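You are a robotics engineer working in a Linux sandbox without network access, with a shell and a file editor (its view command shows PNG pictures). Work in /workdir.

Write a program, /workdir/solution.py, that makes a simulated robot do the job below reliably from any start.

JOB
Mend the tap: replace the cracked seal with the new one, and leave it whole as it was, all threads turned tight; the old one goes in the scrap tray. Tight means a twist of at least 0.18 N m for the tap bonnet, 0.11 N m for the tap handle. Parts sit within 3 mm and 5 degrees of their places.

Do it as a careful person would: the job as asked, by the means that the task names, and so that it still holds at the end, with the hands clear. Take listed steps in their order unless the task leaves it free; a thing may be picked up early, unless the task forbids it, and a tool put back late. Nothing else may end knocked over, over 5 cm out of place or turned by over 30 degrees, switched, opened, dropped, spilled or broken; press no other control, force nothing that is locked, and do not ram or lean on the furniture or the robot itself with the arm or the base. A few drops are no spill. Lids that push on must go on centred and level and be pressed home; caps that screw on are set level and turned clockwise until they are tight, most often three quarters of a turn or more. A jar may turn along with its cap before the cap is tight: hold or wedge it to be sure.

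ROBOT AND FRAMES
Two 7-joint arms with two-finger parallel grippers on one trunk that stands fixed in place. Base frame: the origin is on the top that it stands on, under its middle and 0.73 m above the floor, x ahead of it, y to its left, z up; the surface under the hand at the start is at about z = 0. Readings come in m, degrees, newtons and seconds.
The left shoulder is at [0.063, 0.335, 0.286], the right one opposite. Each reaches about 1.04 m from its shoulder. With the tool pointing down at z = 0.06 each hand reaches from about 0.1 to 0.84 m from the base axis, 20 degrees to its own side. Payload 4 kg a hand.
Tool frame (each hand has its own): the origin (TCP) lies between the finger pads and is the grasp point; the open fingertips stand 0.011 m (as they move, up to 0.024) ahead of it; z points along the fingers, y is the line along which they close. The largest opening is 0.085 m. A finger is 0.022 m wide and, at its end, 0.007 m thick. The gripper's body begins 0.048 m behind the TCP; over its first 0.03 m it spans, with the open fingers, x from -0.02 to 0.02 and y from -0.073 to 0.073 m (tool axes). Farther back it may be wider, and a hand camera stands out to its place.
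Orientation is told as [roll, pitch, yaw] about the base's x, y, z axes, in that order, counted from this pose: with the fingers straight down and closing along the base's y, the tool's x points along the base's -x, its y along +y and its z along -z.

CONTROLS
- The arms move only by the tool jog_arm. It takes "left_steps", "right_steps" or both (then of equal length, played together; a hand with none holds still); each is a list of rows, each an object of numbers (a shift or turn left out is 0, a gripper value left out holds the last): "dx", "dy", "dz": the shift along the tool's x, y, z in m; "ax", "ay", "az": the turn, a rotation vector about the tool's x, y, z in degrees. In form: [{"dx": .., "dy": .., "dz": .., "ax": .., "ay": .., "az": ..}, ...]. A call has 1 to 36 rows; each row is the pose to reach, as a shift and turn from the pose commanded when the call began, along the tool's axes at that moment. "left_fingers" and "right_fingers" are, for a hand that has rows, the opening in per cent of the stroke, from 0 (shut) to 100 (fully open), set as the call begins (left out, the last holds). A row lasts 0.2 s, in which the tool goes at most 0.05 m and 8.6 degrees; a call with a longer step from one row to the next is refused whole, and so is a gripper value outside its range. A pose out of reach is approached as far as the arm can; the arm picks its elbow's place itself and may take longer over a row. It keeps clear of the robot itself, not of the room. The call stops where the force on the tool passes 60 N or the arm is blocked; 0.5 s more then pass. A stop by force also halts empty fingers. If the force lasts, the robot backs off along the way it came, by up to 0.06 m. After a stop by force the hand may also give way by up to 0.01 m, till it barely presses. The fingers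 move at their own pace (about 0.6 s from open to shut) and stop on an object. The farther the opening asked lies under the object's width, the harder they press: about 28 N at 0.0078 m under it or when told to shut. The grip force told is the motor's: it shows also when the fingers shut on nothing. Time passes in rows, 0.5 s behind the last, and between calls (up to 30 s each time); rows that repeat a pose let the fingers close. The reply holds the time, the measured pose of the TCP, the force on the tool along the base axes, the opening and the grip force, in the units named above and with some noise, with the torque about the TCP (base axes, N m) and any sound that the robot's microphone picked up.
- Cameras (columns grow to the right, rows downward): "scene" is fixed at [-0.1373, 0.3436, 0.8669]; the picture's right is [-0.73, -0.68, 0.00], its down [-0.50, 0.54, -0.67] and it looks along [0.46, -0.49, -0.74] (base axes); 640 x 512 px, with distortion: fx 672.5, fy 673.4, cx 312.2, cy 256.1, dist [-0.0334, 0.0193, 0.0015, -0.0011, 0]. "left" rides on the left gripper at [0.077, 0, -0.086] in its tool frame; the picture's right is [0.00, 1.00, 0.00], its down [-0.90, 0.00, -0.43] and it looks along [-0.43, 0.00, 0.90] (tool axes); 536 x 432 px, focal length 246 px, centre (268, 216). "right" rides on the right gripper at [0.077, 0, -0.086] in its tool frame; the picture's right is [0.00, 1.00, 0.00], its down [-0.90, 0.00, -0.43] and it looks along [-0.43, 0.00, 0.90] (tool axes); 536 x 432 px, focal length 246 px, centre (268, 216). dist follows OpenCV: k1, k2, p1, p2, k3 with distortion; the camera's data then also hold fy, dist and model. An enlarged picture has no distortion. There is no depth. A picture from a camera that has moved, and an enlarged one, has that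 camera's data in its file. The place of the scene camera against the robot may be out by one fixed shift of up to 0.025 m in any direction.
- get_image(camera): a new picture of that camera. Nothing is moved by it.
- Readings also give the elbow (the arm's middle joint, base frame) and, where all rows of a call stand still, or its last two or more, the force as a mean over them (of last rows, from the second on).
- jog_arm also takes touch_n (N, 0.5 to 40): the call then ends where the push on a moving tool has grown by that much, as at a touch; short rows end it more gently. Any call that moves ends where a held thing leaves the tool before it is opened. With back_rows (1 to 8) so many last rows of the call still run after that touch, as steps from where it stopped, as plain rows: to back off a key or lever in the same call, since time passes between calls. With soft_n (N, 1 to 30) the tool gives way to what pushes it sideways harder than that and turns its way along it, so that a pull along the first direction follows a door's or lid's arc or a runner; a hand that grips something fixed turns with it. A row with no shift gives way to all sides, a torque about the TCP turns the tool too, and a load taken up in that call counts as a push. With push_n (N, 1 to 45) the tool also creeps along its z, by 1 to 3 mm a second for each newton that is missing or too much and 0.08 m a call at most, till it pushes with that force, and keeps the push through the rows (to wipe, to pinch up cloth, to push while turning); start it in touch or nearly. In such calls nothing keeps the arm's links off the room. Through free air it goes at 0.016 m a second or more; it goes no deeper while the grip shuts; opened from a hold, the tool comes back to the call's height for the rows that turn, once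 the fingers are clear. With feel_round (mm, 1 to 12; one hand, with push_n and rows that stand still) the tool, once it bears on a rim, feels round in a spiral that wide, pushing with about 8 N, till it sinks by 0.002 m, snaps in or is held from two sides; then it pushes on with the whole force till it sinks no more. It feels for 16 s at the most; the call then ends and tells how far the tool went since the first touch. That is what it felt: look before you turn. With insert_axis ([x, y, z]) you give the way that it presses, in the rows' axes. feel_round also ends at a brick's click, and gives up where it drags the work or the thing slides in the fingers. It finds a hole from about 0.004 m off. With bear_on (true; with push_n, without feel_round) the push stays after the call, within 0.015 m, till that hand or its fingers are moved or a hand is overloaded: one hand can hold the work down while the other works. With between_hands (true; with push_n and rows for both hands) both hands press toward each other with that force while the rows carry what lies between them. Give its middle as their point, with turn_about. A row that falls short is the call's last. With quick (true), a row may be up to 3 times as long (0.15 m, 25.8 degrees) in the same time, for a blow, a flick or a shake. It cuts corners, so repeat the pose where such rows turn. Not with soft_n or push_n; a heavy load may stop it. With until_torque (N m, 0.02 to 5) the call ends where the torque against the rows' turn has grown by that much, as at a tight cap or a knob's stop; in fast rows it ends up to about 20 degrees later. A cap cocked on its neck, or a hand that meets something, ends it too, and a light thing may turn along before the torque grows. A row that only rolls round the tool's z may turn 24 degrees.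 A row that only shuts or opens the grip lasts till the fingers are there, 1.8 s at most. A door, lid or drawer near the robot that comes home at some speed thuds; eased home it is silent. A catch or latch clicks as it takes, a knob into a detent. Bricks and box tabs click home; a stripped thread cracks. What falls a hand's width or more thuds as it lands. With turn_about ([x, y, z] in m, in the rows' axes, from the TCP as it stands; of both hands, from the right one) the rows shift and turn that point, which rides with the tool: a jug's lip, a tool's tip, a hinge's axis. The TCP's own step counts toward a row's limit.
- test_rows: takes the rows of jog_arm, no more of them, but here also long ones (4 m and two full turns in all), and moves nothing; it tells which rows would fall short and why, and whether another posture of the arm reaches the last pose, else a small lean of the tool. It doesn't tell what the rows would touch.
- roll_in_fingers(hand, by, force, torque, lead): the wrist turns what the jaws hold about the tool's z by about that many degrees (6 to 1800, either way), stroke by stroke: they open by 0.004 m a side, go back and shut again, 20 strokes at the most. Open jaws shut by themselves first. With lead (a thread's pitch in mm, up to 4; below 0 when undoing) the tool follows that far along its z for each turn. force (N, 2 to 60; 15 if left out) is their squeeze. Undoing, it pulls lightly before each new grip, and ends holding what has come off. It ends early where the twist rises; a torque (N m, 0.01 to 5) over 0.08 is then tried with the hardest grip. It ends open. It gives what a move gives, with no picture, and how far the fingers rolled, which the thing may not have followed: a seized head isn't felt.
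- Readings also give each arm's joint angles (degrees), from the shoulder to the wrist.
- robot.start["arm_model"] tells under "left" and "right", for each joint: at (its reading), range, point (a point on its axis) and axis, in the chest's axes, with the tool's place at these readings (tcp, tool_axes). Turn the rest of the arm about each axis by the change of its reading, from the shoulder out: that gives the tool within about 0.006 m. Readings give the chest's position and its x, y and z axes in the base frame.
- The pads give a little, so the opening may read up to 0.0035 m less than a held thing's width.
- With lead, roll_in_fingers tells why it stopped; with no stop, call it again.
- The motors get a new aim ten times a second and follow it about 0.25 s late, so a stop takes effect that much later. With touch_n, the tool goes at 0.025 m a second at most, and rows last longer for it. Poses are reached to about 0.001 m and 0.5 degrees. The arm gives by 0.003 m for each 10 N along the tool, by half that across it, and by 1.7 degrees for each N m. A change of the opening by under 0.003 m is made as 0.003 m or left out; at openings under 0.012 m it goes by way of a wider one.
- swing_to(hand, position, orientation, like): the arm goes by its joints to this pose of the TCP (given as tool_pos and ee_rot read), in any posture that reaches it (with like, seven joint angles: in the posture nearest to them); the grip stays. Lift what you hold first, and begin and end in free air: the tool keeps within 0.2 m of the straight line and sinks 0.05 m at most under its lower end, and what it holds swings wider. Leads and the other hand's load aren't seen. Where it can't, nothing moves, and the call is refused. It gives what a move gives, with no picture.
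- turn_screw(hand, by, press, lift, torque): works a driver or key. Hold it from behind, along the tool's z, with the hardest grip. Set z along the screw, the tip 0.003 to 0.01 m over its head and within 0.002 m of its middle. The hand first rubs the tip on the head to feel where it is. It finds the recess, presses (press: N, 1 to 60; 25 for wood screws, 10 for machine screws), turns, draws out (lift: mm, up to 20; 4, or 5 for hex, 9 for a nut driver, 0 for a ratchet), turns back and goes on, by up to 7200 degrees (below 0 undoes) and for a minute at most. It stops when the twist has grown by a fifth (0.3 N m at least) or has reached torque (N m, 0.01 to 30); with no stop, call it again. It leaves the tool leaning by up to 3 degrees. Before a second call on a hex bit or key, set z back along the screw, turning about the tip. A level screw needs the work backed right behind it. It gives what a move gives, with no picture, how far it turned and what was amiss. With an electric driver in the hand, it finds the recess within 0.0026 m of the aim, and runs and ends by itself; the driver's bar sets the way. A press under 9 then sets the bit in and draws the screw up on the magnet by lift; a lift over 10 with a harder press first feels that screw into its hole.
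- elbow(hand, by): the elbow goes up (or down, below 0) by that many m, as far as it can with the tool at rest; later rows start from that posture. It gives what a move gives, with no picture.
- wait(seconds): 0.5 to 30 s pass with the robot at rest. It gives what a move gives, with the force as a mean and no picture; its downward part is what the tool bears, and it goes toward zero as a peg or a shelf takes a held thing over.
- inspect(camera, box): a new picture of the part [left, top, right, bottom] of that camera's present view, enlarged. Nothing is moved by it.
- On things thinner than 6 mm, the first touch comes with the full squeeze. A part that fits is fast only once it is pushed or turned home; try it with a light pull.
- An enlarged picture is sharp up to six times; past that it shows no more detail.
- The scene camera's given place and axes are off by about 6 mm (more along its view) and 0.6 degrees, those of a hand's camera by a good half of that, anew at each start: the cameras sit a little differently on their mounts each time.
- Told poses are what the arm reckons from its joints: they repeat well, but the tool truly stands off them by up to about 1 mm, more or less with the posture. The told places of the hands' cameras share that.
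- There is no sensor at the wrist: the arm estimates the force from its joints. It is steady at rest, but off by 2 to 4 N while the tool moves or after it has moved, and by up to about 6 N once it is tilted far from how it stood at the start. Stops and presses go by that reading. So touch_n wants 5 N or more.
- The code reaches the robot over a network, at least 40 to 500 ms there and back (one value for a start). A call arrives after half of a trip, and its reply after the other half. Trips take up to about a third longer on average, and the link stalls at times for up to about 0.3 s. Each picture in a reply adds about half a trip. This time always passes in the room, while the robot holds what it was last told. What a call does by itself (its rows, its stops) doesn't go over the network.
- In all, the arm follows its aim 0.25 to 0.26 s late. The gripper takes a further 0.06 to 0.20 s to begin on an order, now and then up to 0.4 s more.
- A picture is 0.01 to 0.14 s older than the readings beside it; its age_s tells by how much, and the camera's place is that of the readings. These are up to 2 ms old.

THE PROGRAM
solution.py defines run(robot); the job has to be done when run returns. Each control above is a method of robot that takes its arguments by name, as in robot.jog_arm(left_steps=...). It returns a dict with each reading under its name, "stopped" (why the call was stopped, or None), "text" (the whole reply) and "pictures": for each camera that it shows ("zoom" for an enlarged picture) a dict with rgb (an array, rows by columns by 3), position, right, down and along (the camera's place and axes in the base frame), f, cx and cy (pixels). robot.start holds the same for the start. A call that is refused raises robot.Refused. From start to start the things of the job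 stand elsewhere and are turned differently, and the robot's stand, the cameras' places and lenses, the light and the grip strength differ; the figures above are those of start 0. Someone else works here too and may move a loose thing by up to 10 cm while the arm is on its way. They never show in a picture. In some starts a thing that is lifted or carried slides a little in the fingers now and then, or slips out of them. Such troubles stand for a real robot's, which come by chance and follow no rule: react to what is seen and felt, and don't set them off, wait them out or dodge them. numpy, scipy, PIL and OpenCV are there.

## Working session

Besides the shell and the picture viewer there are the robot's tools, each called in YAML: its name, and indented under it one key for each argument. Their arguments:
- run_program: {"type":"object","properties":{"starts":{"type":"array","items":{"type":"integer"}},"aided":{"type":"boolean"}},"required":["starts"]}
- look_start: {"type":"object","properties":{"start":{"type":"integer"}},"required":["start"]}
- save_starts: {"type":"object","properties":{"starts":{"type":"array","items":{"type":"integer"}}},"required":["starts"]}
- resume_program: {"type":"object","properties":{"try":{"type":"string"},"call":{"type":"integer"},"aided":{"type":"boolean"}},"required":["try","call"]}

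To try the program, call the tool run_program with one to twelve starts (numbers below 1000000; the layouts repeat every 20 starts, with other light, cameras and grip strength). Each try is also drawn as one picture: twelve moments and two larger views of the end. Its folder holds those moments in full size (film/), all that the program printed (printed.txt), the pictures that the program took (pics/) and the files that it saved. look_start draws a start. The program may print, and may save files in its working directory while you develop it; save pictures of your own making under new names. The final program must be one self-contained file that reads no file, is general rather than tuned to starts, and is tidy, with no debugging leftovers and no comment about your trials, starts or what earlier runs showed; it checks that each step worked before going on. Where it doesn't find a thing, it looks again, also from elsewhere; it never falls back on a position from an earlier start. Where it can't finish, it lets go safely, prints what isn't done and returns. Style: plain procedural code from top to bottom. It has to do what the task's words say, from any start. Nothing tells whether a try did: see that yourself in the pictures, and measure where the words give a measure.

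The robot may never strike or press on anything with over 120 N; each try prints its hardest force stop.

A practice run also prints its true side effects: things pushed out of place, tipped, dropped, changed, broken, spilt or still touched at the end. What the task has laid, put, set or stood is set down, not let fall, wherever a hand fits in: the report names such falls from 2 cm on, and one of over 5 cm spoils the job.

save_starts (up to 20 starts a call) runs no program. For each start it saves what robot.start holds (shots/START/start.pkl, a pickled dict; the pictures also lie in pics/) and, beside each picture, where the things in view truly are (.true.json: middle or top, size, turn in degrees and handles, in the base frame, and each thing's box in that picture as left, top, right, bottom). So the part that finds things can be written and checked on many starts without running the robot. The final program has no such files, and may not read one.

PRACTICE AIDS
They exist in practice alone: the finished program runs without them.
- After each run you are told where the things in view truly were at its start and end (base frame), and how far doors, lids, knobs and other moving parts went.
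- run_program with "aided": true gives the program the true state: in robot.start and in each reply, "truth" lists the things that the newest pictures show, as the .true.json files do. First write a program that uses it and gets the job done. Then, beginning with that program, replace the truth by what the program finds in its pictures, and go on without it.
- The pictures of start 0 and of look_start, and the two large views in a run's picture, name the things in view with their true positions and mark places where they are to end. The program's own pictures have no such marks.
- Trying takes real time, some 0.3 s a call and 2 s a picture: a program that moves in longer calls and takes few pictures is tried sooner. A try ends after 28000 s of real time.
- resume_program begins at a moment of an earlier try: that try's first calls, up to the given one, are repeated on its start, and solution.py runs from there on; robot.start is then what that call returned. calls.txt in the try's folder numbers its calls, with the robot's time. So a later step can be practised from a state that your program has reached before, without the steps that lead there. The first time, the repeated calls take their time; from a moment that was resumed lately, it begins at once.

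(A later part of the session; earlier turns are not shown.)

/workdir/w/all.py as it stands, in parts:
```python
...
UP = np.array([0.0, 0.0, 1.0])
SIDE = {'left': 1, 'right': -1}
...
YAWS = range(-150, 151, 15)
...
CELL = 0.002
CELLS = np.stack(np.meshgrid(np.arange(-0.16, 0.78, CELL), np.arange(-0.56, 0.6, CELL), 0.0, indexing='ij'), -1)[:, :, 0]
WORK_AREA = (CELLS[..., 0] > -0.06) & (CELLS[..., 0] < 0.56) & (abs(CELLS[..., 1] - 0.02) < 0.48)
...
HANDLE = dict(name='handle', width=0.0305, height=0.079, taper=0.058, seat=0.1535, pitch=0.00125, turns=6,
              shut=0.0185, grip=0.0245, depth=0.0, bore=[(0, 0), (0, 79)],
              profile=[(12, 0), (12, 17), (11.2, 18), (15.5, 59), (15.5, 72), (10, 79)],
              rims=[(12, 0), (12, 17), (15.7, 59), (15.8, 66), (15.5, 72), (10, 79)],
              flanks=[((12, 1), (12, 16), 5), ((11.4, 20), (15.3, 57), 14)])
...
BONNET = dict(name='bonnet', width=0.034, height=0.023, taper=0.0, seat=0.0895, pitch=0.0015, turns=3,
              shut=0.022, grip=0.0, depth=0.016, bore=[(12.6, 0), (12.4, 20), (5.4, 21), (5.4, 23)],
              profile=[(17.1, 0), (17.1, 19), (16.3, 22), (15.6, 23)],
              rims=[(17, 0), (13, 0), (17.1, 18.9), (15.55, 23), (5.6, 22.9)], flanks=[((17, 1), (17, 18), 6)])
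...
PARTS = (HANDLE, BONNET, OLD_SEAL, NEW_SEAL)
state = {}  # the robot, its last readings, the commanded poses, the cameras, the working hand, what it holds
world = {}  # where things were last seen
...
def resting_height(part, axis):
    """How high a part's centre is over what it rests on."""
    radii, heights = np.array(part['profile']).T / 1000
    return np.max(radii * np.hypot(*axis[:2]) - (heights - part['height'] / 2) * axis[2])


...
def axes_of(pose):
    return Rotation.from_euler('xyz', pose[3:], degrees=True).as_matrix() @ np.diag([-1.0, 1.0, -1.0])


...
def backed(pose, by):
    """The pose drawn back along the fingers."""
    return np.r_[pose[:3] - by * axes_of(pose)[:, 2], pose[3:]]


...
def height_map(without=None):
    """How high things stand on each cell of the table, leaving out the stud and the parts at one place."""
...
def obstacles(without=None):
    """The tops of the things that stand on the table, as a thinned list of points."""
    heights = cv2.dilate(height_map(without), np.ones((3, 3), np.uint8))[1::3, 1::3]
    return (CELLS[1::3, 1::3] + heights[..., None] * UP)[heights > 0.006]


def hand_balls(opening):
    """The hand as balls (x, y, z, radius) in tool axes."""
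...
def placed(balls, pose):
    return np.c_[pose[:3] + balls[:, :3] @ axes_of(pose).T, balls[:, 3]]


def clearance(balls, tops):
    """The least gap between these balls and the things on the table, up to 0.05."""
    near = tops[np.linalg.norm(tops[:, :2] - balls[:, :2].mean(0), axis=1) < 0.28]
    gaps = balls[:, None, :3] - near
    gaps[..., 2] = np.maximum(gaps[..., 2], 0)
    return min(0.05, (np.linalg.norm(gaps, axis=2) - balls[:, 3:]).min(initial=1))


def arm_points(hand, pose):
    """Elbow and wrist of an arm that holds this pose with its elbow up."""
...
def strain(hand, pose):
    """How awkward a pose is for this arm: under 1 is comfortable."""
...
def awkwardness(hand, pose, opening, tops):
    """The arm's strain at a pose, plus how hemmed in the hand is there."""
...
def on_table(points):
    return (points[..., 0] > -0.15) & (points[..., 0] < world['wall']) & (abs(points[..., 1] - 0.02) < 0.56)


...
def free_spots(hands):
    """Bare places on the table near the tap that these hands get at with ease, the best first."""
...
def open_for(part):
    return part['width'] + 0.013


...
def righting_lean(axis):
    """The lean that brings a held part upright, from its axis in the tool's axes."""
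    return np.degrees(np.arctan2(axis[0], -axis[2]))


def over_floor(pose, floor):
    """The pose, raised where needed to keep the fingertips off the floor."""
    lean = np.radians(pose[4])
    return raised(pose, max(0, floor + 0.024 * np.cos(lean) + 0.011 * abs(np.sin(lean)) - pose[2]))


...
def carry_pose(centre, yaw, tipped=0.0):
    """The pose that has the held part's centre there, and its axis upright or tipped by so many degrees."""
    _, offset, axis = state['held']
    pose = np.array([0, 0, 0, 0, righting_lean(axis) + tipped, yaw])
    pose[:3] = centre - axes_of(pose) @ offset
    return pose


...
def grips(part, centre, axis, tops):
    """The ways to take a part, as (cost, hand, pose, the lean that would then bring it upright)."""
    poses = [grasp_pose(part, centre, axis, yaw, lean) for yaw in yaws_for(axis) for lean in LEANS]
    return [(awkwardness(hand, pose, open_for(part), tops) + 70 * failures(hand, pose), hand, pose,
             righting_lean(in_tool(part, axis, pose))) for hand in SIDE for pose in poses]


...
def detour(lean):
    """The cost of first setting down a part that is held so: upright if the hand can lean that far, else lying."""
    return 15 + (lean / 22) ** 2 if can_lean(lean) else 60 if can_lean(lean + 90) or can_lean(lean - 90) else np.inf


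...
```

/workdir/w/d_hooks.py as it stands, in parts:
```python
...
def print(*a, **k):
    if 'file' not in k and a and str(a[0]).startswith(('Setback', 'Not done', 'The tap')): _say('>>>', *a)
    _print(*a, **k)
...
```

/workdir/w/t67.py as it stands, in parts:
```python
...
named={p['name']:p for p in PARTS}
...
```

View /workdir/runs/071_start229/film.png

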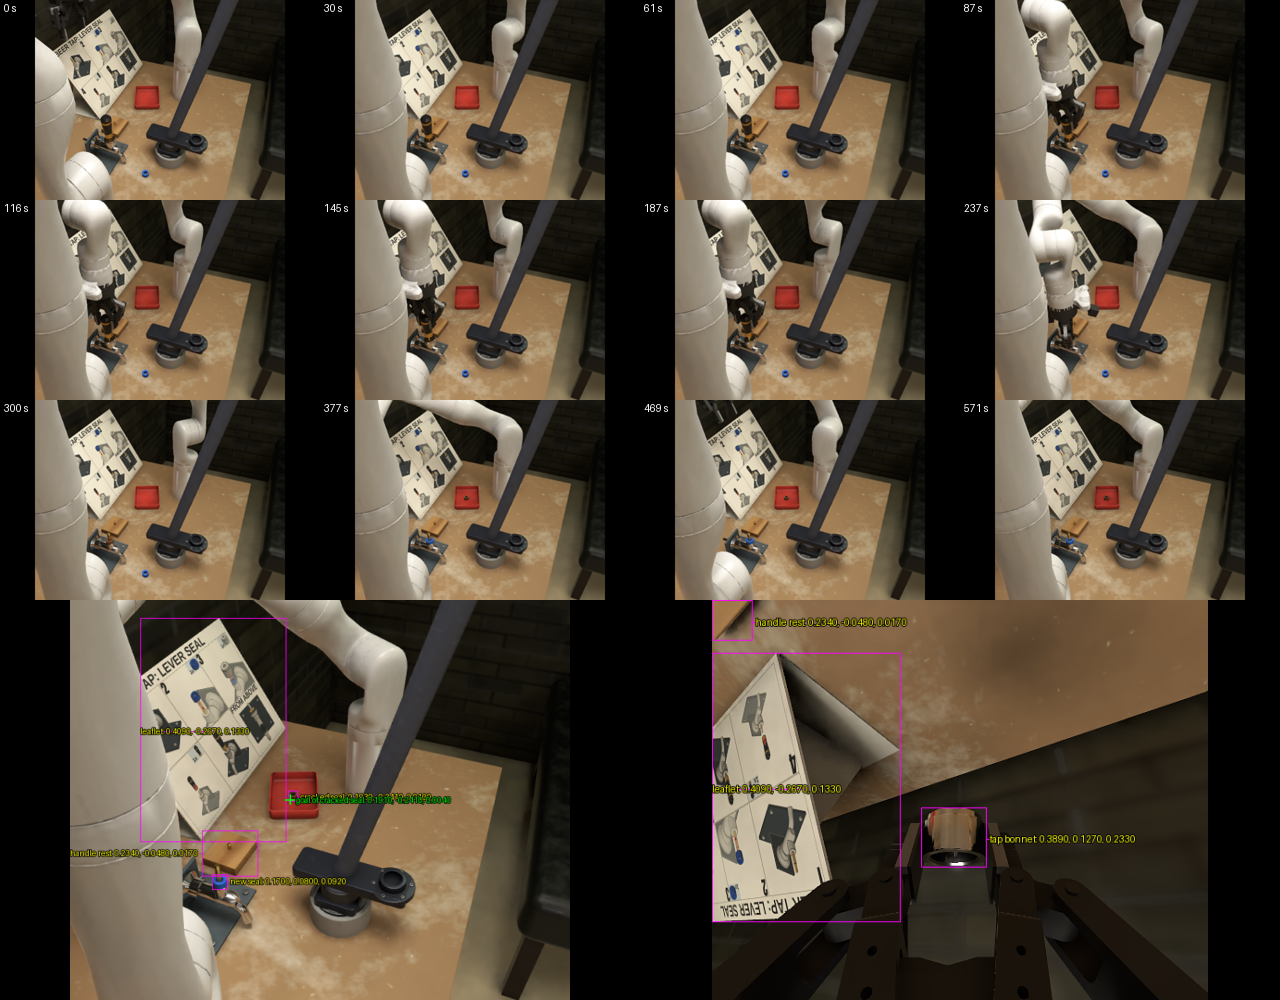

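```bash
cd /workdir/runs/071_start229 && sed -n 185,320p calls.txt | cut -c1-200; ls pics | grep png | tr '\n' ' '; cat /workdir/w/d_hooks.py
```

```text
185 367.7 s inspect
186 368.2 s test_rows
187 369.2 s test_rows
188 372.2 s jog_arm
189 372.2 s inspect
190 373.3 s jog_arm
191 376.1 s jog_arm
192 376.1 s inspect
193 377.2 s jog_arm
194 377.9 s jog_arm
195 378.9 s jog_arm
196 380.8 s jog_arm
197 383.7 s jog_arm
198 387.7 s jog_arm
199 387.8 s get_image
200 391.4 s jog_arm
201 391.5 s get_image
202 393.1 s jog_arm
203 393.2 s get_image
204 394.8 s jog_arm
205 394.9 s get_image
206 398.2 s jog_arm
207 400.6 s jog_arm
208 400.7 s get_image
209 405.0 s jog_arm
210 410.6 s swing_to
211 414.7 s jog_arm
212 414.8 s get_image
213 416.6 s test_rows
214 419.4 s jog_arm
215 419.5 s inspect
216 422.4 s test_rows
217 424.6 s jog_arm
218 424.7 s inspect
219 427.7 s test_rows
220 430.3 s jog_arm
221 430.3 s inspect
222 437.1 s jog_arm
223 437.3 s test_rows
224 439.1 s test_rows
225 445.8 s jog_arm
226 446.8 s jog_arm
227 446.8 s inspect
228 447.9 s jog_arm
229 450.5 s jog_arm
230 450.6 s inspect
231 451.6 s jog_arm
232 452.4 s jog_arm
233 453.5 s jog_arm
234 455.7 s jog_arm
235 455.8 s inspect
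236 456.3 s test_rows
237 458.0 s jog_arm
238 460.3 s jog_arm
239 465.5 s jog_arm
240 469.4 s jog_arm
241 469.4 s get_image
242 473.1 s jog_arm
243 473.2 s get_image
244 474.8 s jog_arm
245 474.9 s get_image
246 476.5 s jog_arm
247 476.6 s get_image
248 479.9 s jog_arm
249 482.3 s jog_arm
250 482.4 s get_image
251 486.5 s jog_arm
252 490.5 s jog_arm
253 490.6 s get_image
254 492.4 s test_rows
255 495.4 s jog_arm
256 495.5 s inspect
257 498.5 s test_rows
258 500.8 s jog_arm
259 500.8 s inspect
260 503.9 s test_rows
261 508.2 s jog_arm
262 508.3 s inspect
263 515.4 s jog_arm
264 520.7 s swing_to
265 520.8 s test_rows
266 522.6 s test_rows
267 524.9 s jog_arm
268 526.4 s jog_arm
269 528.5 s jog_arm
270 529.9 s jog_arm
271 531.4 s jog_arm
272 533.5 s jog_arm
273 534.8 s jog_arm
274 535.6 s jog_arm
275 535.7 s inspect
276 536.7 s jog_arm
277 539.5 s jog_arm
278 539.6 s inspect
279 540.6 s jog_arm
280 541.4 s jog_arm
281 542.7 s jog_arm
282 545.1 s jog_arm
283 545.2 s inspect
284 548.5 s jog_arm
285 549.2 s jog_arm
286 549.3 s inspect
287 552.7 s jog_arm
288 553.4 s jog_arm
289 553.5 s inspect
290 556.9 s jog_arm
291 557.7 s jog_arm
292 557.7 s inspect
293 559.0 s jog_arm
294 559.8 s jog_arm
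295 559.8 s inspect
296 560.9 s jog_arm
297 561.6 s jog_arm
298 561.7 s inspect
299 562.8 s jog_arm
300 563.5 s jog_arm
301 563.6 s inspect
302 564.7 s jog_arm
303 565.4 s jog_arm
304 565.5 s inspect
305 566.5 s jog_arm
306 567.3 s jog_arm
307 567.4 s inspect
308 568.4 s jog_arm
309 569.2 s jog_arm
310 569.2 s inspect
311 570.3 s jog_arm
312 571.0 s jog_arm
313 571.1 s inspect
000_left.png 000_right.png 000_scene.png 003_right.png 005_left.png 008_right.png 010_left.png 015_left.png 016_zoom.png 021_right.png 022_zoom.png 026_right.png 029_left.png 031_right.png 033_left.png 037_right.png 041_left.png 046_zoom.png 123_zoom.png 129_zoom.png 167_zoom.png 172_zoom.png 178_zoom.png 181_zoom.png 186_zoom.png 190_zoom.png 191_left.png 195_zoom.png 196_left.png 201_zoom.png 204_zoom.png 209_zoom.png 213_zoom.png 220_zoom.png 224_zoom.png 227_zoom.png 235_right.png 237_left.png 239_right.png 241_left.png 245_right.png 249_left.png 253_zoom.png 256_zoom.png 259_zoom.png 266_zoom.png 269_zoom.png 274_zoom.png 281_right.png 283_left.png 285_right.png 287_left.png 290_right.png 293_left.png 297_zoom.png 300_zoom.png 303_zoom.png 317_zoom.png 320_zoom.png 325_zoom.png 328_zoom.png 332_zoom.png 335_zoom.png 338_zoom.png 341_zoom.png 344_zoom.png 347_zoom.png 350_zoom.png 353_zoom.png 356_zoom.png 

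# ---------------------------------------------------------------- DEV HOOKS
import pickle as _pk, time as _tm, traceback as _tb, sys as _sys
_log = open('log.txt', 'w'); _D = dict(n=0, truth=None, calls=0, pic=None, fit=None)
def _f(v, k=1, d=1): return np.round(np.asarray(v, float) * k, d).tolist()
def _say(*a):
    print('%6.1f #%d' % (state['readings'].get('t', 0) if 'readings' in state else 0, _D['calls']), *a, file=_log); _log.flush()
_NAMES = {'handle': 'tap handle', 'bonnet': 'tap bonnet'}
def _true(name):
    for t in _D['truth'] or []:
        if t['name'] == _NAMES.get(name, name): return t
class _Robot:
    def __init__(s, r): s.r = r; s.Refused = r.Refused; s.start = r.start
    def __getattr__(s, k):
        def call(**kw):
            try: r = getattr(s.r, k)(**kw)
            except Exception as e: _say('REFUSED', k, e); raise
            finally: _D['calls'] += 1
            if k in ('inspect', 'get_image'): _D['truth'] = r.get('truth')
            if k == 'test_rows' and 'fall short' in r['text']: _say('  test', r['text'][:130])
            if k in ('elbow', 'swing_to'): _say('  ', k, kw['hand'], _f(r[kw['hand'] + '_elbow'], 1, 2), _f(r[kw['hand'] + '_tool_pos'], 1000), r[kw['hand'] + '_joint angles'], r['stopped'] or '')
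            if k == 'jog_arm':
                h = 'left' if 'left_steps' in kw else 'right'
                extra = [l for l in r['text'].split('\n') if not l.startswith(('left', 'right', 'head', 'chest', 't:', 'stopped', 'hardest', 'stops so'))]
                _say('  jog', h[0], next(f.name[:9] for f in _tb.extract_stack()[::-1] if f.name not in ('call','jog','glide','<genexpr>','go','g')), len(kw[h + '_steps']), _f(r[h + '_tool_pos'], 1000), r[h + '_ee_rot'], 'F', r[h + '_ft_force'], 'Tz', r[h + '_ft_torque'][2], 'w', _f(r[h + '_width'], 1000), r[h + '_finger_force'], 'el', _f(r[h + '_elbow'][2], 1, 2), (r['stopped'] or '')[:400], extra or '')
                if extra or (r['stopped'] and 'changed by as much' not in r['stopped'] and 'torque grew' not in r['stopped']): print('%.0f' % r['t'], (r['stopped'] or '')[:100], str(extra)[:100])
            return r
        return call
def _plain(pic): return {k: (_plain(v) if k == 'as told' else v) for k, v in pic.items() if isinstance(k, str)}
def _keep(tag, pic, **more):
    _D['n'] += 1; name = '%03d_%s' % (_D['n'], tag.replace(' ', '_'))
    d = _plain(pic); d.update(truth=_D['truth'], **more)
    _pk.dump(d, open(name + '.pkl', 'wb')); return name
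def _wrap(name, after=None):
    f = globals()[name]
    def g(*a, **k):
        if not after: _say(name, [x['name'] if isinstance(x, dict) else x for x in a if isinstance(x, str) or isinstance(x, dict) and 'name' in x])
        before = state.get('held'); r = f(*a, **k)
        if after: after(r, before, *a, **k)
        return r
    globals()[name] = g
def _err(name, c):
    t = _true(name); return (_f(c - t['centre'], 1000), 'tilt', t.get('tilt')) if t else None
def _a_close(r, b, hand, *a): _D['pic'] = r
def _a_wide(r, b, hand): _say('wide', _keep('wide_' + hand, r))
def _a_mount(r, b, pic): _say('cal', 'match %.2f' % r[1], _f(r[0], 1000), _keep('cal', pic))
def _a_near(r, b, pic, part, guesses, radius, leeway=0):
    _say('see', part['name'], 'match %.2f' % r[2], _f(r[0], 1000), _f(r[1], 1, 2), 'moved', _f(r[0] - guesses[0][0], 1000), 'err', _err(part['name'], r[0]), _keep('see_' + part['name'], pic, part=part['name'], guess=(guesses, radius, leeway), fit=r))
def _a_stud(r, b, pic, part, centre, rise):
    _say('stud', part['name'], 'match %.2f' % r[2], 'over seat', _f(r[0] - centre, 1000), 'err', _err(part['name'], r[0]), _keep('stud_' + part['name'], pic, part=part['name'], guess=(centre, rise), fit=r))
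def _a_held(r, b, pic, part, centre, axis):
    _say('held', part['name'], 'match %.2f' % r[2], _f(r[0], 1000), _f(np.degrees(r[1][:2])), 'was', _f(centre, 1000), _f(np.degrees(axis[:2])), 'err', _err(part['name'], pic['tool'][0] + pic['tool'][1] @ r[0]), _keep('held_' + part['name'], pic, part=part['name'], guess=(centre, axis), fit=r))
def _a_study(r, b, hand): _dump('world.pkl'); _say('tap', hand, _f(world['tap'][:2], 1000), _f(np.degrees(world['tap'][2])), _keep('tap_' + hand, _D['pic']))
def _a_first(r, b, options): _say('plan', r[0], _f(r[1][:3], 1000, 0), _f(r[1][3:]), 'cost %.1f' % min(o[0] for o in options if o[2][-1] is r[1]))
def _dump(name): _pk.dump(dict(world, **{'first views': [_plain(p) for p in world['first views']]}), open(name, 'wb'))
def _a_survey(r, b): _say('survey', _f(world['tap'], 1, 3), _f(world['tray'], 1, 3), _f(world['parts']['new seal'][1], 1, 3), 'wall', world['wall']); _dump('world.pkl')
def _a_twist(r, b, hand): _say('twist', r)
def _a_tray(r, b, hand, place): _say('in_tray', r, _f(place, 1000))
def _a_peaks(r, b, worth, count, apart): _say('peaks', [(_f(p[:2], 1000, 0), round(float(worth[distances(p) < 0.001].max()), 2)) for p in r])
for _n, _a in (('close_view', _a_close), ('wide_view', _a_wide), ('fit_mount', _a_mount), ('find_near', _a_near), ('find_on_stud', _a_stud), ('find_in_fingers', _a_held), ('study_tap', _a_study), ('first_in_reach', _a_first), ('survey', _a_survey), ('in_tray', _a_tray), ('twist_at_rest', _a_twist), ('peaks', _a_peaks)): _wrap(_n, _a)
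for _n in ('unscrew', 'put_aside', 'pick_up', 'put_on_stud', 'screw_on', 'scrap', 'slip_on', 'look_for', 'identify', 'check_seated', 'free_the_hand', 'find_tray', 'drag_clear'): _wrap(_n)
_print = print
def print(*a, **k):
    if 'file' not in k and a and str(a[0]).startswith(('Setback', 'Not done', 'The tap')): _say('>>>', *a)
    _print(*a, **k)
_attempt = attempt
def attempt(step, *a):
    if 'first views' in world:
        _pk.dump((dict(world, **{'first views': [_plain(p) for p in world['first views']]}), {k: ({h: _plain(c) for h, c in v.items()} if k == 'camera' else v) for k, v in state.items() if k != 'robot'}), open('ck_%d.pkl' % _D['calls'], 'wb'))
    _say('STEP', [x['name'] for x in a])
    return _attempt(step, *a)
def _restore(robot, path):
    w, s = _pk.load(open(path, 'rb')); named = {p['name']: p for p in PARTS}
    state['eye'] = {}; world.update(w); state.update(s, robot=_Robot(robot)); _D['calls'] = int(path.split('ck_')[1][:-4])
    if 'wall' not in w or w['clutter'].shape != CELLS.shape[:2]:
        pics, parts = w['first views'], w['parts']; world['leaflet'] = leaflet_heights(leaflet_cells(pics[0]) | leaflet_cells(pics[2])); world['wall'] = far_edge(pics)
        world['parts'] = {p[0]['name']: p for p in w['first places']}; map_clutter(pics); state['failed'] = []
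    if world['leaflet'].dtype == bool: world['leaflet'] = leaflet_heights(world['leaflet'])
    world['first places'] = [(named[p['name']], c, a) for p, c, a in w['first places']]
    world['parts'] = {n: (named[n], c, a) for n, (_, c, a) in w['parts'].items()}
def _rest(k):
    steps = [(take_off, HANDLE), (take_off, BONNET), (scrap, OLD_SEAL), (slip_on, NEW_SEAL), (put_back, BONNET), (put_back, HANDLE)][k:]
    while steps and attempt(*steps[0]): steps.pop(0)
    print('The tap: steps left', len(steps)); withdraw()
_run = run
def run(robot):
    try: _run(_Robot(robot))
    except Exception: _say(_tb.format_exc()); print(_tb.format_exc()[-700:])
    _say('tap', _f(world.get('tap', [0]), 1000))
    _log.close()
def _resume(robot, path):
    _restore(robot, path); state['readings'] = state['robot'].wait(seconds=0.5); state['aim'] = {k: measured(k) for k in SIDE}
```

```bash
cd /workdir/runs/071_start229/pics && cat 325_zoom.json; echo; python3 - <<'E'
import cv2, numpy as np, json
names=['274_zoom','297_zoom','303_zoom','317_zoom','320_zoom','325_zoom','328_zoom','332_zoom','290_right']
ims=[]
for n in names:
    im=cv2.imread(n+'.png'); im=cv2.resize(im,(536,432)); cv2.putText(im,n,(5,20),0,0.7,(0,255,255),2); ims.append(im)
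cv2.imwrite('/workdir/w/m229.png',np.vstack([np.hstack(ims[k:k+3]) for k in (0,3,6)]))
E
ls ..; head -c 600 ../calls.txt
```

```text
{"position": [0.2838, 0.1884, 0.0892], "right": [0.4983, 0.867, -0.0015], "down": [0.4284, -0.2447, 0.8699], "along": [0.7538, -0.4341, -0.4933], "f": 953.4, "cx": 295.2, "cy": 58.7, "age_s": 0.12}
calls.txt
film
film.png
pics
printed.txt
solution.py
1 1.1 s wait
2 2.8 s jog_arm
3 2.9 s get_image
4 4.5 s jog_arm
5 4.6 s get_image
6 6.2 s jog_arm
7 6.2 s get_image
8 7.8 s jog_arm
9 7.9 s get_image
10 13.1 s jog_arm
11 13.2 s test_rows
12 15.6 s jog_arm
13 15.6 s get_image
14 15.9 s inspect
15 20.3 s jog_arm
16 20.5 s test_rows
17 24.8 s jog_arm
18 24.8 s get_image
19 24.9 s inspect
20 29.6 s jog_arm
21 33.5 s jog_arm
22 33.5 s get_image
23 37.2 s jog_arm
24 37.2 s get_image
25 38.9 s jog_arm
26 39.0 s get_image
27 40.6 s jog_arm
28 40.7 s get_image
29 45.5 s jog_arm
30 48.0 s jog_arm
31 48.0 s get_image
32 52.3 s jog_arm
33 56.3 s jog_arm
3
```

View /workdir/w/m229.png

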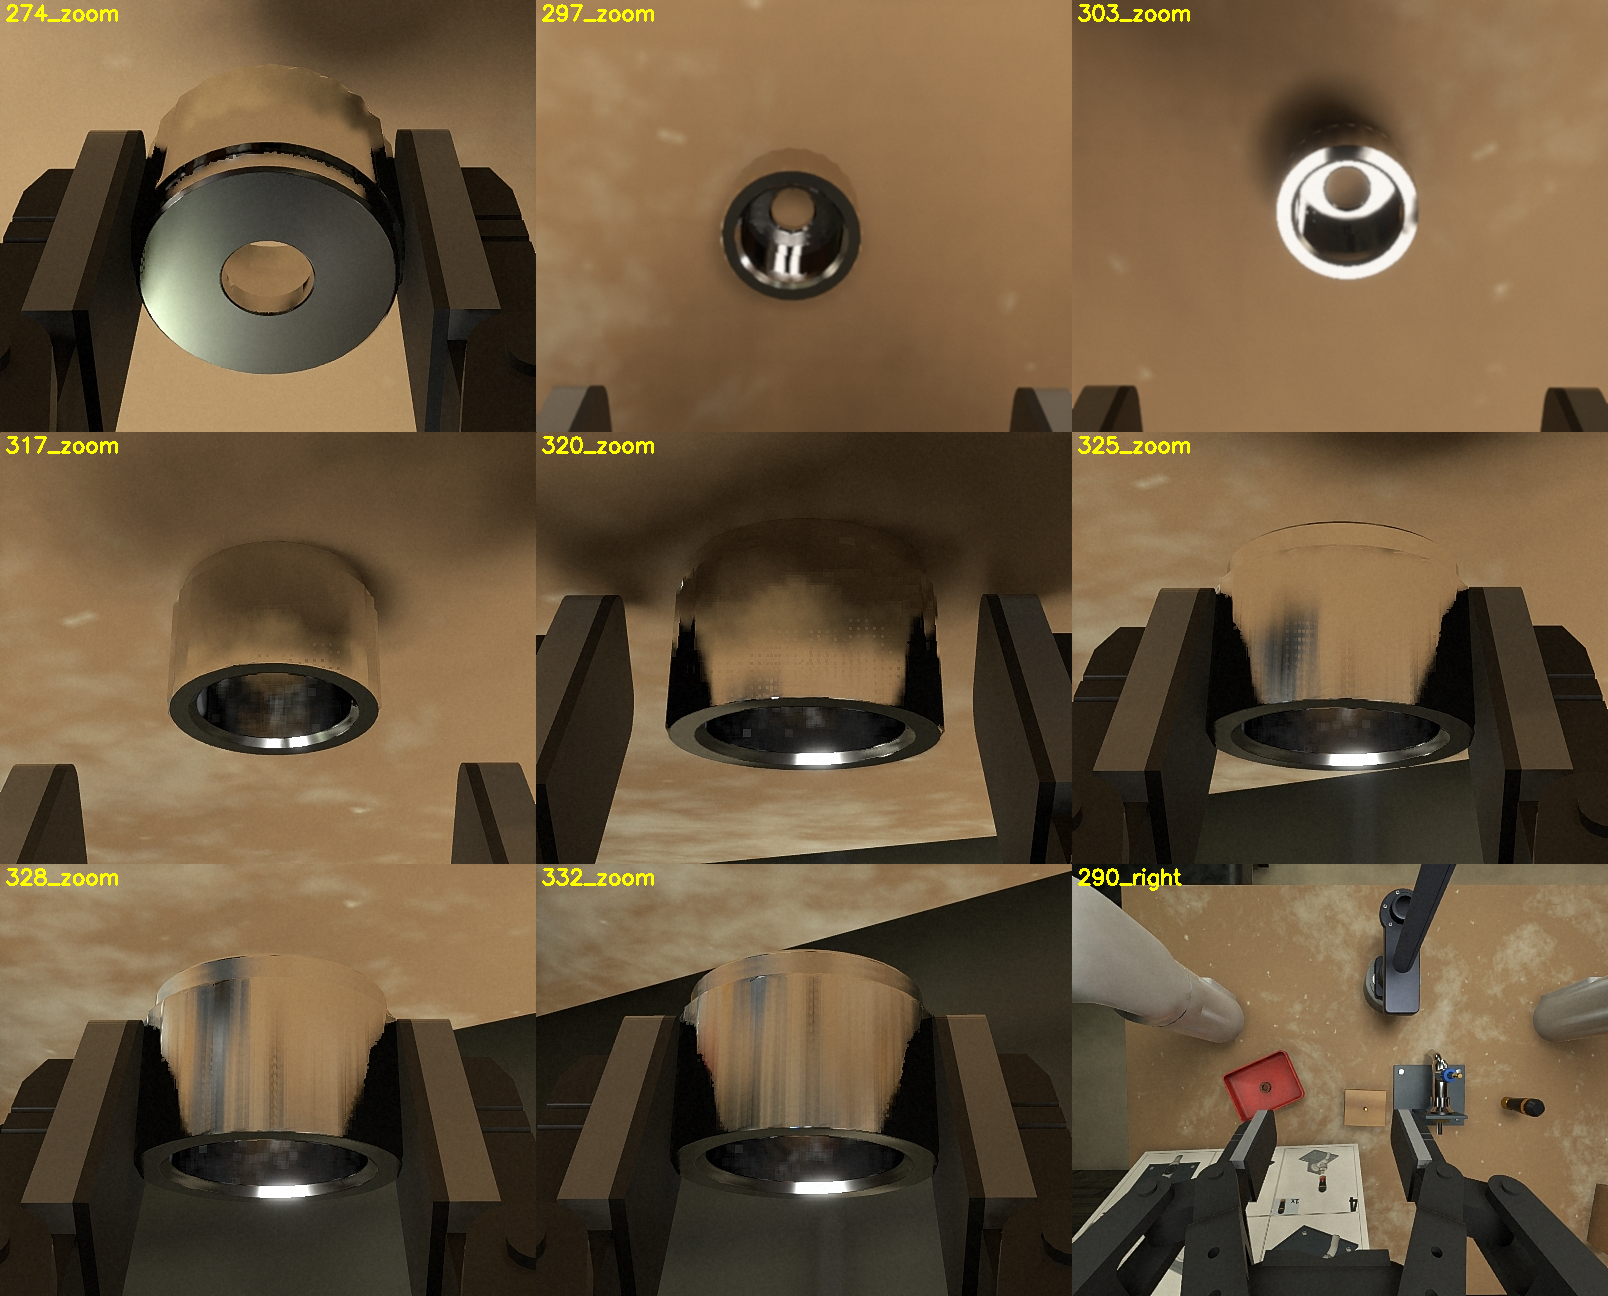

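```bash
cd /workdir/w && ls ../runs/069_start209 | grep ck_; cat > t229.py <<'E'
import sys, pickle, json, time, numpy as np, cv2
exec(open('all.py').read())
def load(path):
    w, s = pickle.load(open(path, 'rb')); named = {p['name']: p for p in PARTS}
    world.clear(); world.update(w); state.update(s)
    world['parts'] = {n: (named[n], c, a) for n, (_, c, a) in w['parts'].items()}
if __name__ == '__main__':
    load('../runs/069_start209/ck_261.pkl')
    print(world['wall'], {n: np.round(c, 3) for n, (_, c, a) in world['parts'].items()})
    del world['parts']['bonnet']
    world['parts']['handle'] = (HANDLE, np.array([0.226, 0.237, 0.04]), UP)
    for rl in (140, 145, 150):
        ax = np.array([np.sin(np.radians(rl)), 0, -np.cos(np.radians(rl))])
        state['held'] = (BONNET, np.array([0, 0, 0.016]), ax); hand = 'right'; part = BONNET
        tops = obstacles(); lean = righting_lean(ax); tipped = -90 * np.sign(lean)
        for spot in free_spots({hand}):
            row = []
            for yaw in YAWS:
                axis = axes_of([0, 0, 0, 0, lean + tipped, yaw]) @ ax
                centre = spot + resting_height(part, axis) * UP
                pose = over_floor(carry_pose(centre, yaw, tipped), 0)
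                c = awkwardness(hand, pose, open_for(part), tops)
                if c < np.inf:
                    row.append((yaw, round(c, 1), round(min(g[0] + detour(g[3]) for g in grips(part, centre, axis, tops)), 1)))
            print(rl, np.round(spot, 3), row)
E
python3 t229.py
```

```text
ck_108.pkl
ck_146.pkl
ck_168.pkl
ck_261.pkl
ck_330.pkl
ck_38.pkl
0.6220000000000007 {'handle': array([0.225, 0.233, 0.04 ]), 'bonnet': array([0.357, 0.138, 0.011]), 'cracked seal': array([ 0.192, -0.243,  0.01 ]), 'new seal': array([0.17 , 0.08 , 0.093])}
140 [0.356 0.138 0.   ] []
140 [0.37 0.08 0.  ] []
140 [0.322 0.216 0.   ] []
140 [0.364 0.188 0.   ] []
140 [0.404 0.118 0.   ] []
140 [0.41  0.168 0.   ] [(-135, np.float64(7.0), np.float64(60.3))]
145 [0.356 0.138 0.   ] []
145 [0.37 0.08 0.  ] []
145 [0.322 0.216 0.   ] []
145 [0.364 0.188 0.   ] []
145 [0.404 0.118 0.   ] []
145 [0.41  0.168 0.   ] []
150 [0.356 0.138 0.   ] []
150 [0.37 0.08 0.  ] []
150 [0.322 0.216 0.   ] []
150 [0.364 0.188 0.   ] []
150 [0.404 0.118 0.   ] []
150 [0.41  0.168 0.   ] []
```

```bash
cd /workdir/w && cat > t229b.py <<'E'
exec(open('t229.py').read().split("if __name__")[0])
import glob, os
load('../runs/069_start209/ck_261.pkl')
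del world['parts']['bonnet']
world['parts']['handle'] = (HANDLE, np.array([0.226, 0.237, 0.04]), UP)
tops = obstacles(); part = BONNET
rl=145
ax = np.array([np.sin(np.radians(rl)), 0, -np.cos(np.radians(rl))])
state['held'] = (BONNET, np.array([0, 0, 0.016]), ax)
spot=np.array([0.356,0.138,0])
for hand in SIDE:
  for yaw in YAWS:
    pose = over_floor(carry_pose(spot+0.017*UP, yaw, -90), 0)
    o=open_for(part)
    balls = placed(hand_balls(o), pose); forearm = np.c_[np.linspace(*arm_points(hand, pose), 5), np.full(5, 0.07)]; before = placed(hand_balls(o), backed(pose, 0.05))
    print(hand, yaw, np.round(pose,3), 'strain %.1f wall %.3f before %.3f fore %.3f'%(strain(hand,pose), max(np.r_[balls, before, forearm] @ [1, 0, 0, 1]), clearance(before,tops), clearance(forearm, tops[tops[:, 2] < 0.3])))
bare = (height_map() == 0) & WORK_AREA & on_table(CELLS)
room = cv2.distanceTransform(bare.astype(np.uint8), cv2.DIST_L2, 5) * CELL
t=time.time()
for hand in SIDE:
  print(hand)
  for i in range(len(CELLS)-1,0,-20):
    if not 0<CELLS[i,0,0]<0.56: continue
    s='%.2f '%CELLS[i,0,0]
    for j in range(CELLS.shape[1]-1,0,-20):
        if room[i,j]<0.035: s+='   #'; continue
        c=min(awkwardness(hand, over_floor(carry_pose(CELLS[i,j]+0.017*UP, yaw, -90), 0), open_for(part), tops) for yaw in YAWS)
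        s+='   .' if c==np.inf else '%4.0f'%c
    print(s)
print('y   ', ''.join('%4.0f'%(100*CELLS[0,j,1]) for j in range(CELLS.shape[1]-1,0,-20)), time.time()-t)
hm=height_map(); cv2.imwrite('m.png', cv2.resize(np.clip(hm[::-1,::-1]*1500+30*(hm[::-1,::-1]>0),0,255).astype(np.uint8),None,fx=1.5,fy=1.5))
E
python3 t229b.py
```

```text
left -150 [ 3.45e-01  1.31e-01  2.60e-02  0.00e+00  5.50e+01 -1.50e+02] strain 151.9 wall 0.380 before -0.033 fore 0.037
left -135 [ 3.47e-01  1.29e-01  2.60e-02  0.00e+00  5.50e+01 -1.35e+02] strain 127.8 wall 0.385 before -0.034 fore 0.050
left -120 [ 3.49e-01  1.27e-01  2.60e-02  0.00e+00  5.50e+01 -1.20e+02] strain 107.5 wall 0.393 before -0.016 fore 0.045
left -105 [ 3.53e-01  1.25e-01  2.60e-02  0.00e+00  5.50e+01 -1.05e+02] strain 89.9 wall 0.406 before -0.033 fore -0.015
left -90 [ 3.56e-01  1.25e-01  2.60e-02  0.00e+00  5.50e+01 -9.00e+01] strain 74.3 wall 0.426 before -0.045 fore -0.068
left -75 [ 3.59e-01  1.25e-01  2.60e-02  0.00e+00  5.50e+01 -7.50e+01] strain 60.7 wall 0.496 before -0.046 fore -0.069
left -60 [ 3.63e-01  1.27e-01  2.60e-02  0.00e+00  5.50e+01 -6.00e+01] strain 48.7 wall 0.561 before -0.045 fore -0.069
left -45 [ 3.65e-01  1.29e-01  2.60e-02  0.00e+00  5.50e+01 -4.50e+01] strain 38.2 wall 0.621 before -0.045 fore -0.069
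left -30 [ 3.67e-01  1.31e-01  2.60e-02  0.00e+00  5.50e+01 -3.00e+01] strain 29.3 wall 0.670 before -0.045 fore -0.066
left -15 [ 3.69e-01  1.35e-01  2.60e-02  0.00e+00  5.50e+01 -1.50e+01] strain 21.8 wall 0.701 before -0.020 fore -0.044
left 0 [3.69e-01 1.38e-01 2.60e-02 0.00e+00 5.50e+01 0.00e+00] strain 15.7 wall 0.711 before 0.049 fore 0.026
left 15 [3.69e-01 1.41e-01 2.60e-02 0.00e+00 5.50e+01 1.50e+01] strain 11.2 wall 0.701 before 0.050 fore 0.050
left 30 [3.67e-01 1.45e-01 2.60e-02 0.00e+00 5.50e+01 3.00e+01] strain 8.2 wall 0.670 before 0.050 fore 0.050
left 45 [3.65e-01 1.47e-01 2.60e-02 0.00e+00 5.50e+01 4.50e+01] strain 6.7 wall 0.621 before 0.050 fore 0.050
left 60 [3.63e-01 1.49e-01 2.60e-02 0.00e+00 5.50e+01 6.00e+01] strain 6.7 wall 0.561 before 0.050 fore 0.050
left 75 [3.59e-01 1.51e-01 2.60e-02 0.00e+00 5.50e+01 7.50e+01] strain 6.8 wall 0.496 before 0.050 fore 0.050
left 90 [3.56e-01 1.51e-01 2.60e-02 0.00e+00 5.50e+01 9.00e+01] strain 6.8 wall 0.475 before 0.050 fore 0.050
left 105 [3.53e-01 1.51e-01 2.60e-02 0.00e+00 5.50e+01 1.05e+02] strain 14.6 wall 0.488 before 0.025 fore 0.050
left 120 [3.49e-01 1.49e-01 2.60e-02 0.00e+00 5.50e+01 1.20e+02] strain 53.1 wall 0.526 before 0.009 fore 0.050
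left 135 [3.47e-01 1.47e-01 2.60e-02 0.00e+00 5.50e+01 1.35e+02] strain 122.6 wall 0.549 before -0.017 fore 0.050
left 150 [3.45e-01 1.45e-01 2.60e-02 0.00e+00 5.50e+01 1.50e+02] strain 216.3 wall 0.405 before -0.045 fore -0.013
right -150 [ 3.45e-01  1.31e-01  2.60e-02  0.00e+00  5.50e+01 -1.50e+02] strain 7.2 wall 0.380 before -0.033 fore 0.037
right -135 [ 3.47e-01  1.29e-01  2.60e-02  0.00e+00  5.50e+01 -1.35e+02] strain 7.2 wall 0.385 before -0.034 fore 0.050
right -120 [ 3.49e-01  1.27e-01  2.60e-02  0.00e+00  5.50e+01 -1.20e+02] strain 7.0 wall 0.393 before -0.016 fore 0.045
right -105 [ 3.53e-01  1.25e-01  2.60e-02  0.00e+00  5.50e+01 -1.05e+02] strain 7.0 wall 0.406 before -0.033 fore -0.015
right -90 [ 3.56e-01  1.25e-01  2.60e-02  0.00e+00  5.50e+01 -9.00e+01] strain 6.8 wall 0.426 before -0.045 fore -0.068
right -75 [ 3.59e-01  1.25e-01  2.60e-02  0.00e+00  5.50e+01 -7.50e+01] strain 6.8 wall 0.496 before -0.046 fore -0.067
right -60 [ 3.63e-01  1.27e-01  2.60e-02  0.00e+00  5.50e+01 -6.00e+01] strain 6.7 wall 0.561 before -0.045 fore -0.069
right -45 [ 3.65e-01  1.29e-01  2.60e-02  0.00e+00  5.50e+01 -4.50e+01] strain 6.5 wall 0.621 before -0.045 fore -0.067
right -30 [ 3.67e-01  1.31e-01  2.60e-02  0.00e+00  5.50e+01 -3.00e+01] strain 6.5 wall 0.670 before -0.045 fore -0.066
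right -15 [ 3.69e-01  1.35e-01  2.60e-02  0.00e+00  5.50e+01 -1.50e+01] strain 6.7 wall 0.701 before -0.020 fore -0.068
right 0 [3.69e-01 1.38e-01 2.60e-02 0.00e+00 5.50e+01 0.00e+00] strain 43.0 wall 0.711 before 0.049 fore -0.068
right 15 [3.69e-01 1.41e-01 2.60e-02 0.00e+00 5.50e+01 1.50e+01] strain 95.9 wall 0.701 before 0.050 fore -0.069
right 30 [3.67e-01 1.45e-01 2.60e-02 0.00e+00 5.50e+01 3.00e+01] strain 154.4 wall 0.670 before 0.050 fore -0.025
right 45 [3.65e-01 1.47e-01 2.60e-02 0.00e+00 5.50e+01 4.50e+01] strain 205.2 wall 0.621 before 0.050 fore 0.020
right 60 [3.63e-01 1.49e-01 2.60e-02 0.00e+00 5.50e+01 6.00e+01] strain 237.8 wall 0.561 before 0.050 fore 0.050
right 75 [3.59e-01 1.51e-01 2.60e-02 0.00e+00 5.50e+01 7.50e+01] strain 247.3 wall 0.496 before 0.050 fore 0.050
right 90 [3.56e-01 1.51e-01 2.60e-02 0.00e+00 5.50e+01 9.00e+01] strain 235.1 wall 0.426 before 0.050 fore 0.050
right 105 [3.53e-01 1.51e-01 2.60e-02 0.00e+00 5.50e+01 1.05e+02] strain 208.5 wall 0.406 before 0.025 fore 0.042
right 120 [3.49e-01 1.49e-01 2.60e-02 0.00e+00 5.50e+01 1.20e+02] strain 144.2 wall 0.393 before 0.009 fore 0.050
right 135 [3.47e-01 1.47e-01 2.60e-02 0.00e+00 5.50e+01 1.35e+02] strain 114.9 wall 0.385 before -0.017 fore 0.050
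right 150 [3.45e-01 1.45e-01 2.60e-02 0.00e+00 5.50e+01 1.50e+02] strain 141.0 wall 0.380 before -0.045 fore 0.050
left
0.54    #   #   #   #   #   #   #   #   #   #   #   #   #   #   #   #   #   #   #   #   #   #   #   #   #   #   #   #   #
0.50    #   #   #   #   #   #   .   .   9   7   7   7   7   7   #   #   #   #   #   #   #   #   #   #   #   #   #   #   #
0.46    #   #   #   #   #   #   .   .  12   7   7   7   7   7   #   #   #   #   #   #   #   #   #   #   #   #   #   #   #
0.42    #   #   #   #   #   #   .   .  10   7   7   7   7   7   7   #   #   #   #   #   #   #   #   #   #   #   #   #   #
0.38    #   #   #   #   #   #  34  29   9   7   7   7   7   7   7   #   #   #   #   #   #   #   #   #   #   #   #   #   #
0.34    #   #   #   #   8   8  10   9   7   7   7   7   7   7   7   #   #   #   #   #   #   #   #   #   #   #   #   #   #
0.30    #   #   #   #   7   7   7   7   7   7   7   #   #   #   #   #   #   #   #   #   #   #   #   #   #   #   #   #   #
0.26    #   #   #   #   7   8   8   8   8   #   #   #   #   #   #   #   #   #   #   #   #   #   #   #   9   8   #   #   #
0.22    #   #   #   #   9  10  10  10   #   #   #   #   #   #   #   #   #   #   #   #   #   #   #   #  12   7   #   #   #
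0.18    #   #   #   #  10  13  15  15  13   #   .   #   #   #   #   #   #   #   #   #   #   #   #   #  12  10   #   #   #
0.14    #   #   #   #  14  21   #   #  27  26   .   #   #   #   #   #   .  56   .   #   #   #   #   #   #  36   #   #   #
0.10    #   #   #   #  22   #   #   #   #   .   .   .   #   #   #   #   #  27   .   8   #   #   #   #   #   #   #   #   #
0.06    #   #   #   #   #   #   #   #   #   .   .  37  27  50   #   #   #  12  12   7  12  10   #   #   #   #   #   #   #
0.02    #   #   #   #   #   #   #   #   #  20  11   9  31   #   #   #   #   #   7   6   7   8   #   #   #   #   #   #   #
right
0.54    #   #   #   #   #   #   #   #   #   #   #   #   #   #   #   #   #   #   #   #   #   #   #   #   #   #   #   #   #
0.50    #   #   #   #   #   #   9   7   7   7   7   7   .   .   #   #   #   #   #   #   #   #   #   #   #   #   #   #   #
0.46    #   #   #   #   #   #   7   7   7   7   7   8   8   .   #   #   #   #   #   #   #   #   #   #   #   #   #   #   #
0.42    #   #   #   #   #   #   7   7   7  10  11  11   .   .   .   #   #   #   #   #   #   #   #   #   #   #   #   #   #
0.38    #   #   #   #   #   #   7   7  11  11   .   .   .   .   .   #   #   #   #   #   #   #   #   #   #   #   #   #   #
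0.34    #   #   #   #   8   7   7   8  11   .   .   .   .   .   .   #   #   #   #   #   #   #   #   #   #   #   #   #   #
0.30    #   #   #   #   7   7   7   .  36   .   .   #   #   #   #   #   #   #   #   #   #   #   #   #   #   #   #   #   #
0.26    #   #   #   #   7   7   7   7   .   #   #   #   #   #   #   #   #   #   #   #   #   #   #   #   9  19   #   #   #
0.22    #   #   #   #   7   7   7   .   #   #   #   #   #   #   #   #   #   #   #   #   #   #   #   #  11  20   #   #   #
0.18    #   #   #   #   7   7  18  28  15   #   .   #   #   #   #   #   #   #   #   #   #   #   #   #  15  22   #   #   #
0.14    #   #   #   #   9  12   #   #  18   9   9   #   #   #   #   #   .   .   .   #   #   #   #   #   #  35   #   #   #
0.10    #   #   #   #  29   #   #   #   #  11  10   .   #   #   #   #   #  44   .  24   #   #   #   #   #   #   #   #   #
0.06    #   #   #   #   #   #   #   #   #  10  10  30  15  42   #   #   #  50   .  17  26  25   #   #   #   #   #   #   #
0.02    #   #   #   #   #   #   #   #   #   8   7   6  10   #   #   #   #   #  26  11  13  18   #   #   #   #   #   #   #
y      60  56  52  48  44  40  36  32  28  24  20  16  12   8   4   0  -4  -8 -12 -16 -20 -24 -28 -32 -36 -40 -44 -48 -52 4.649851322174072
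```

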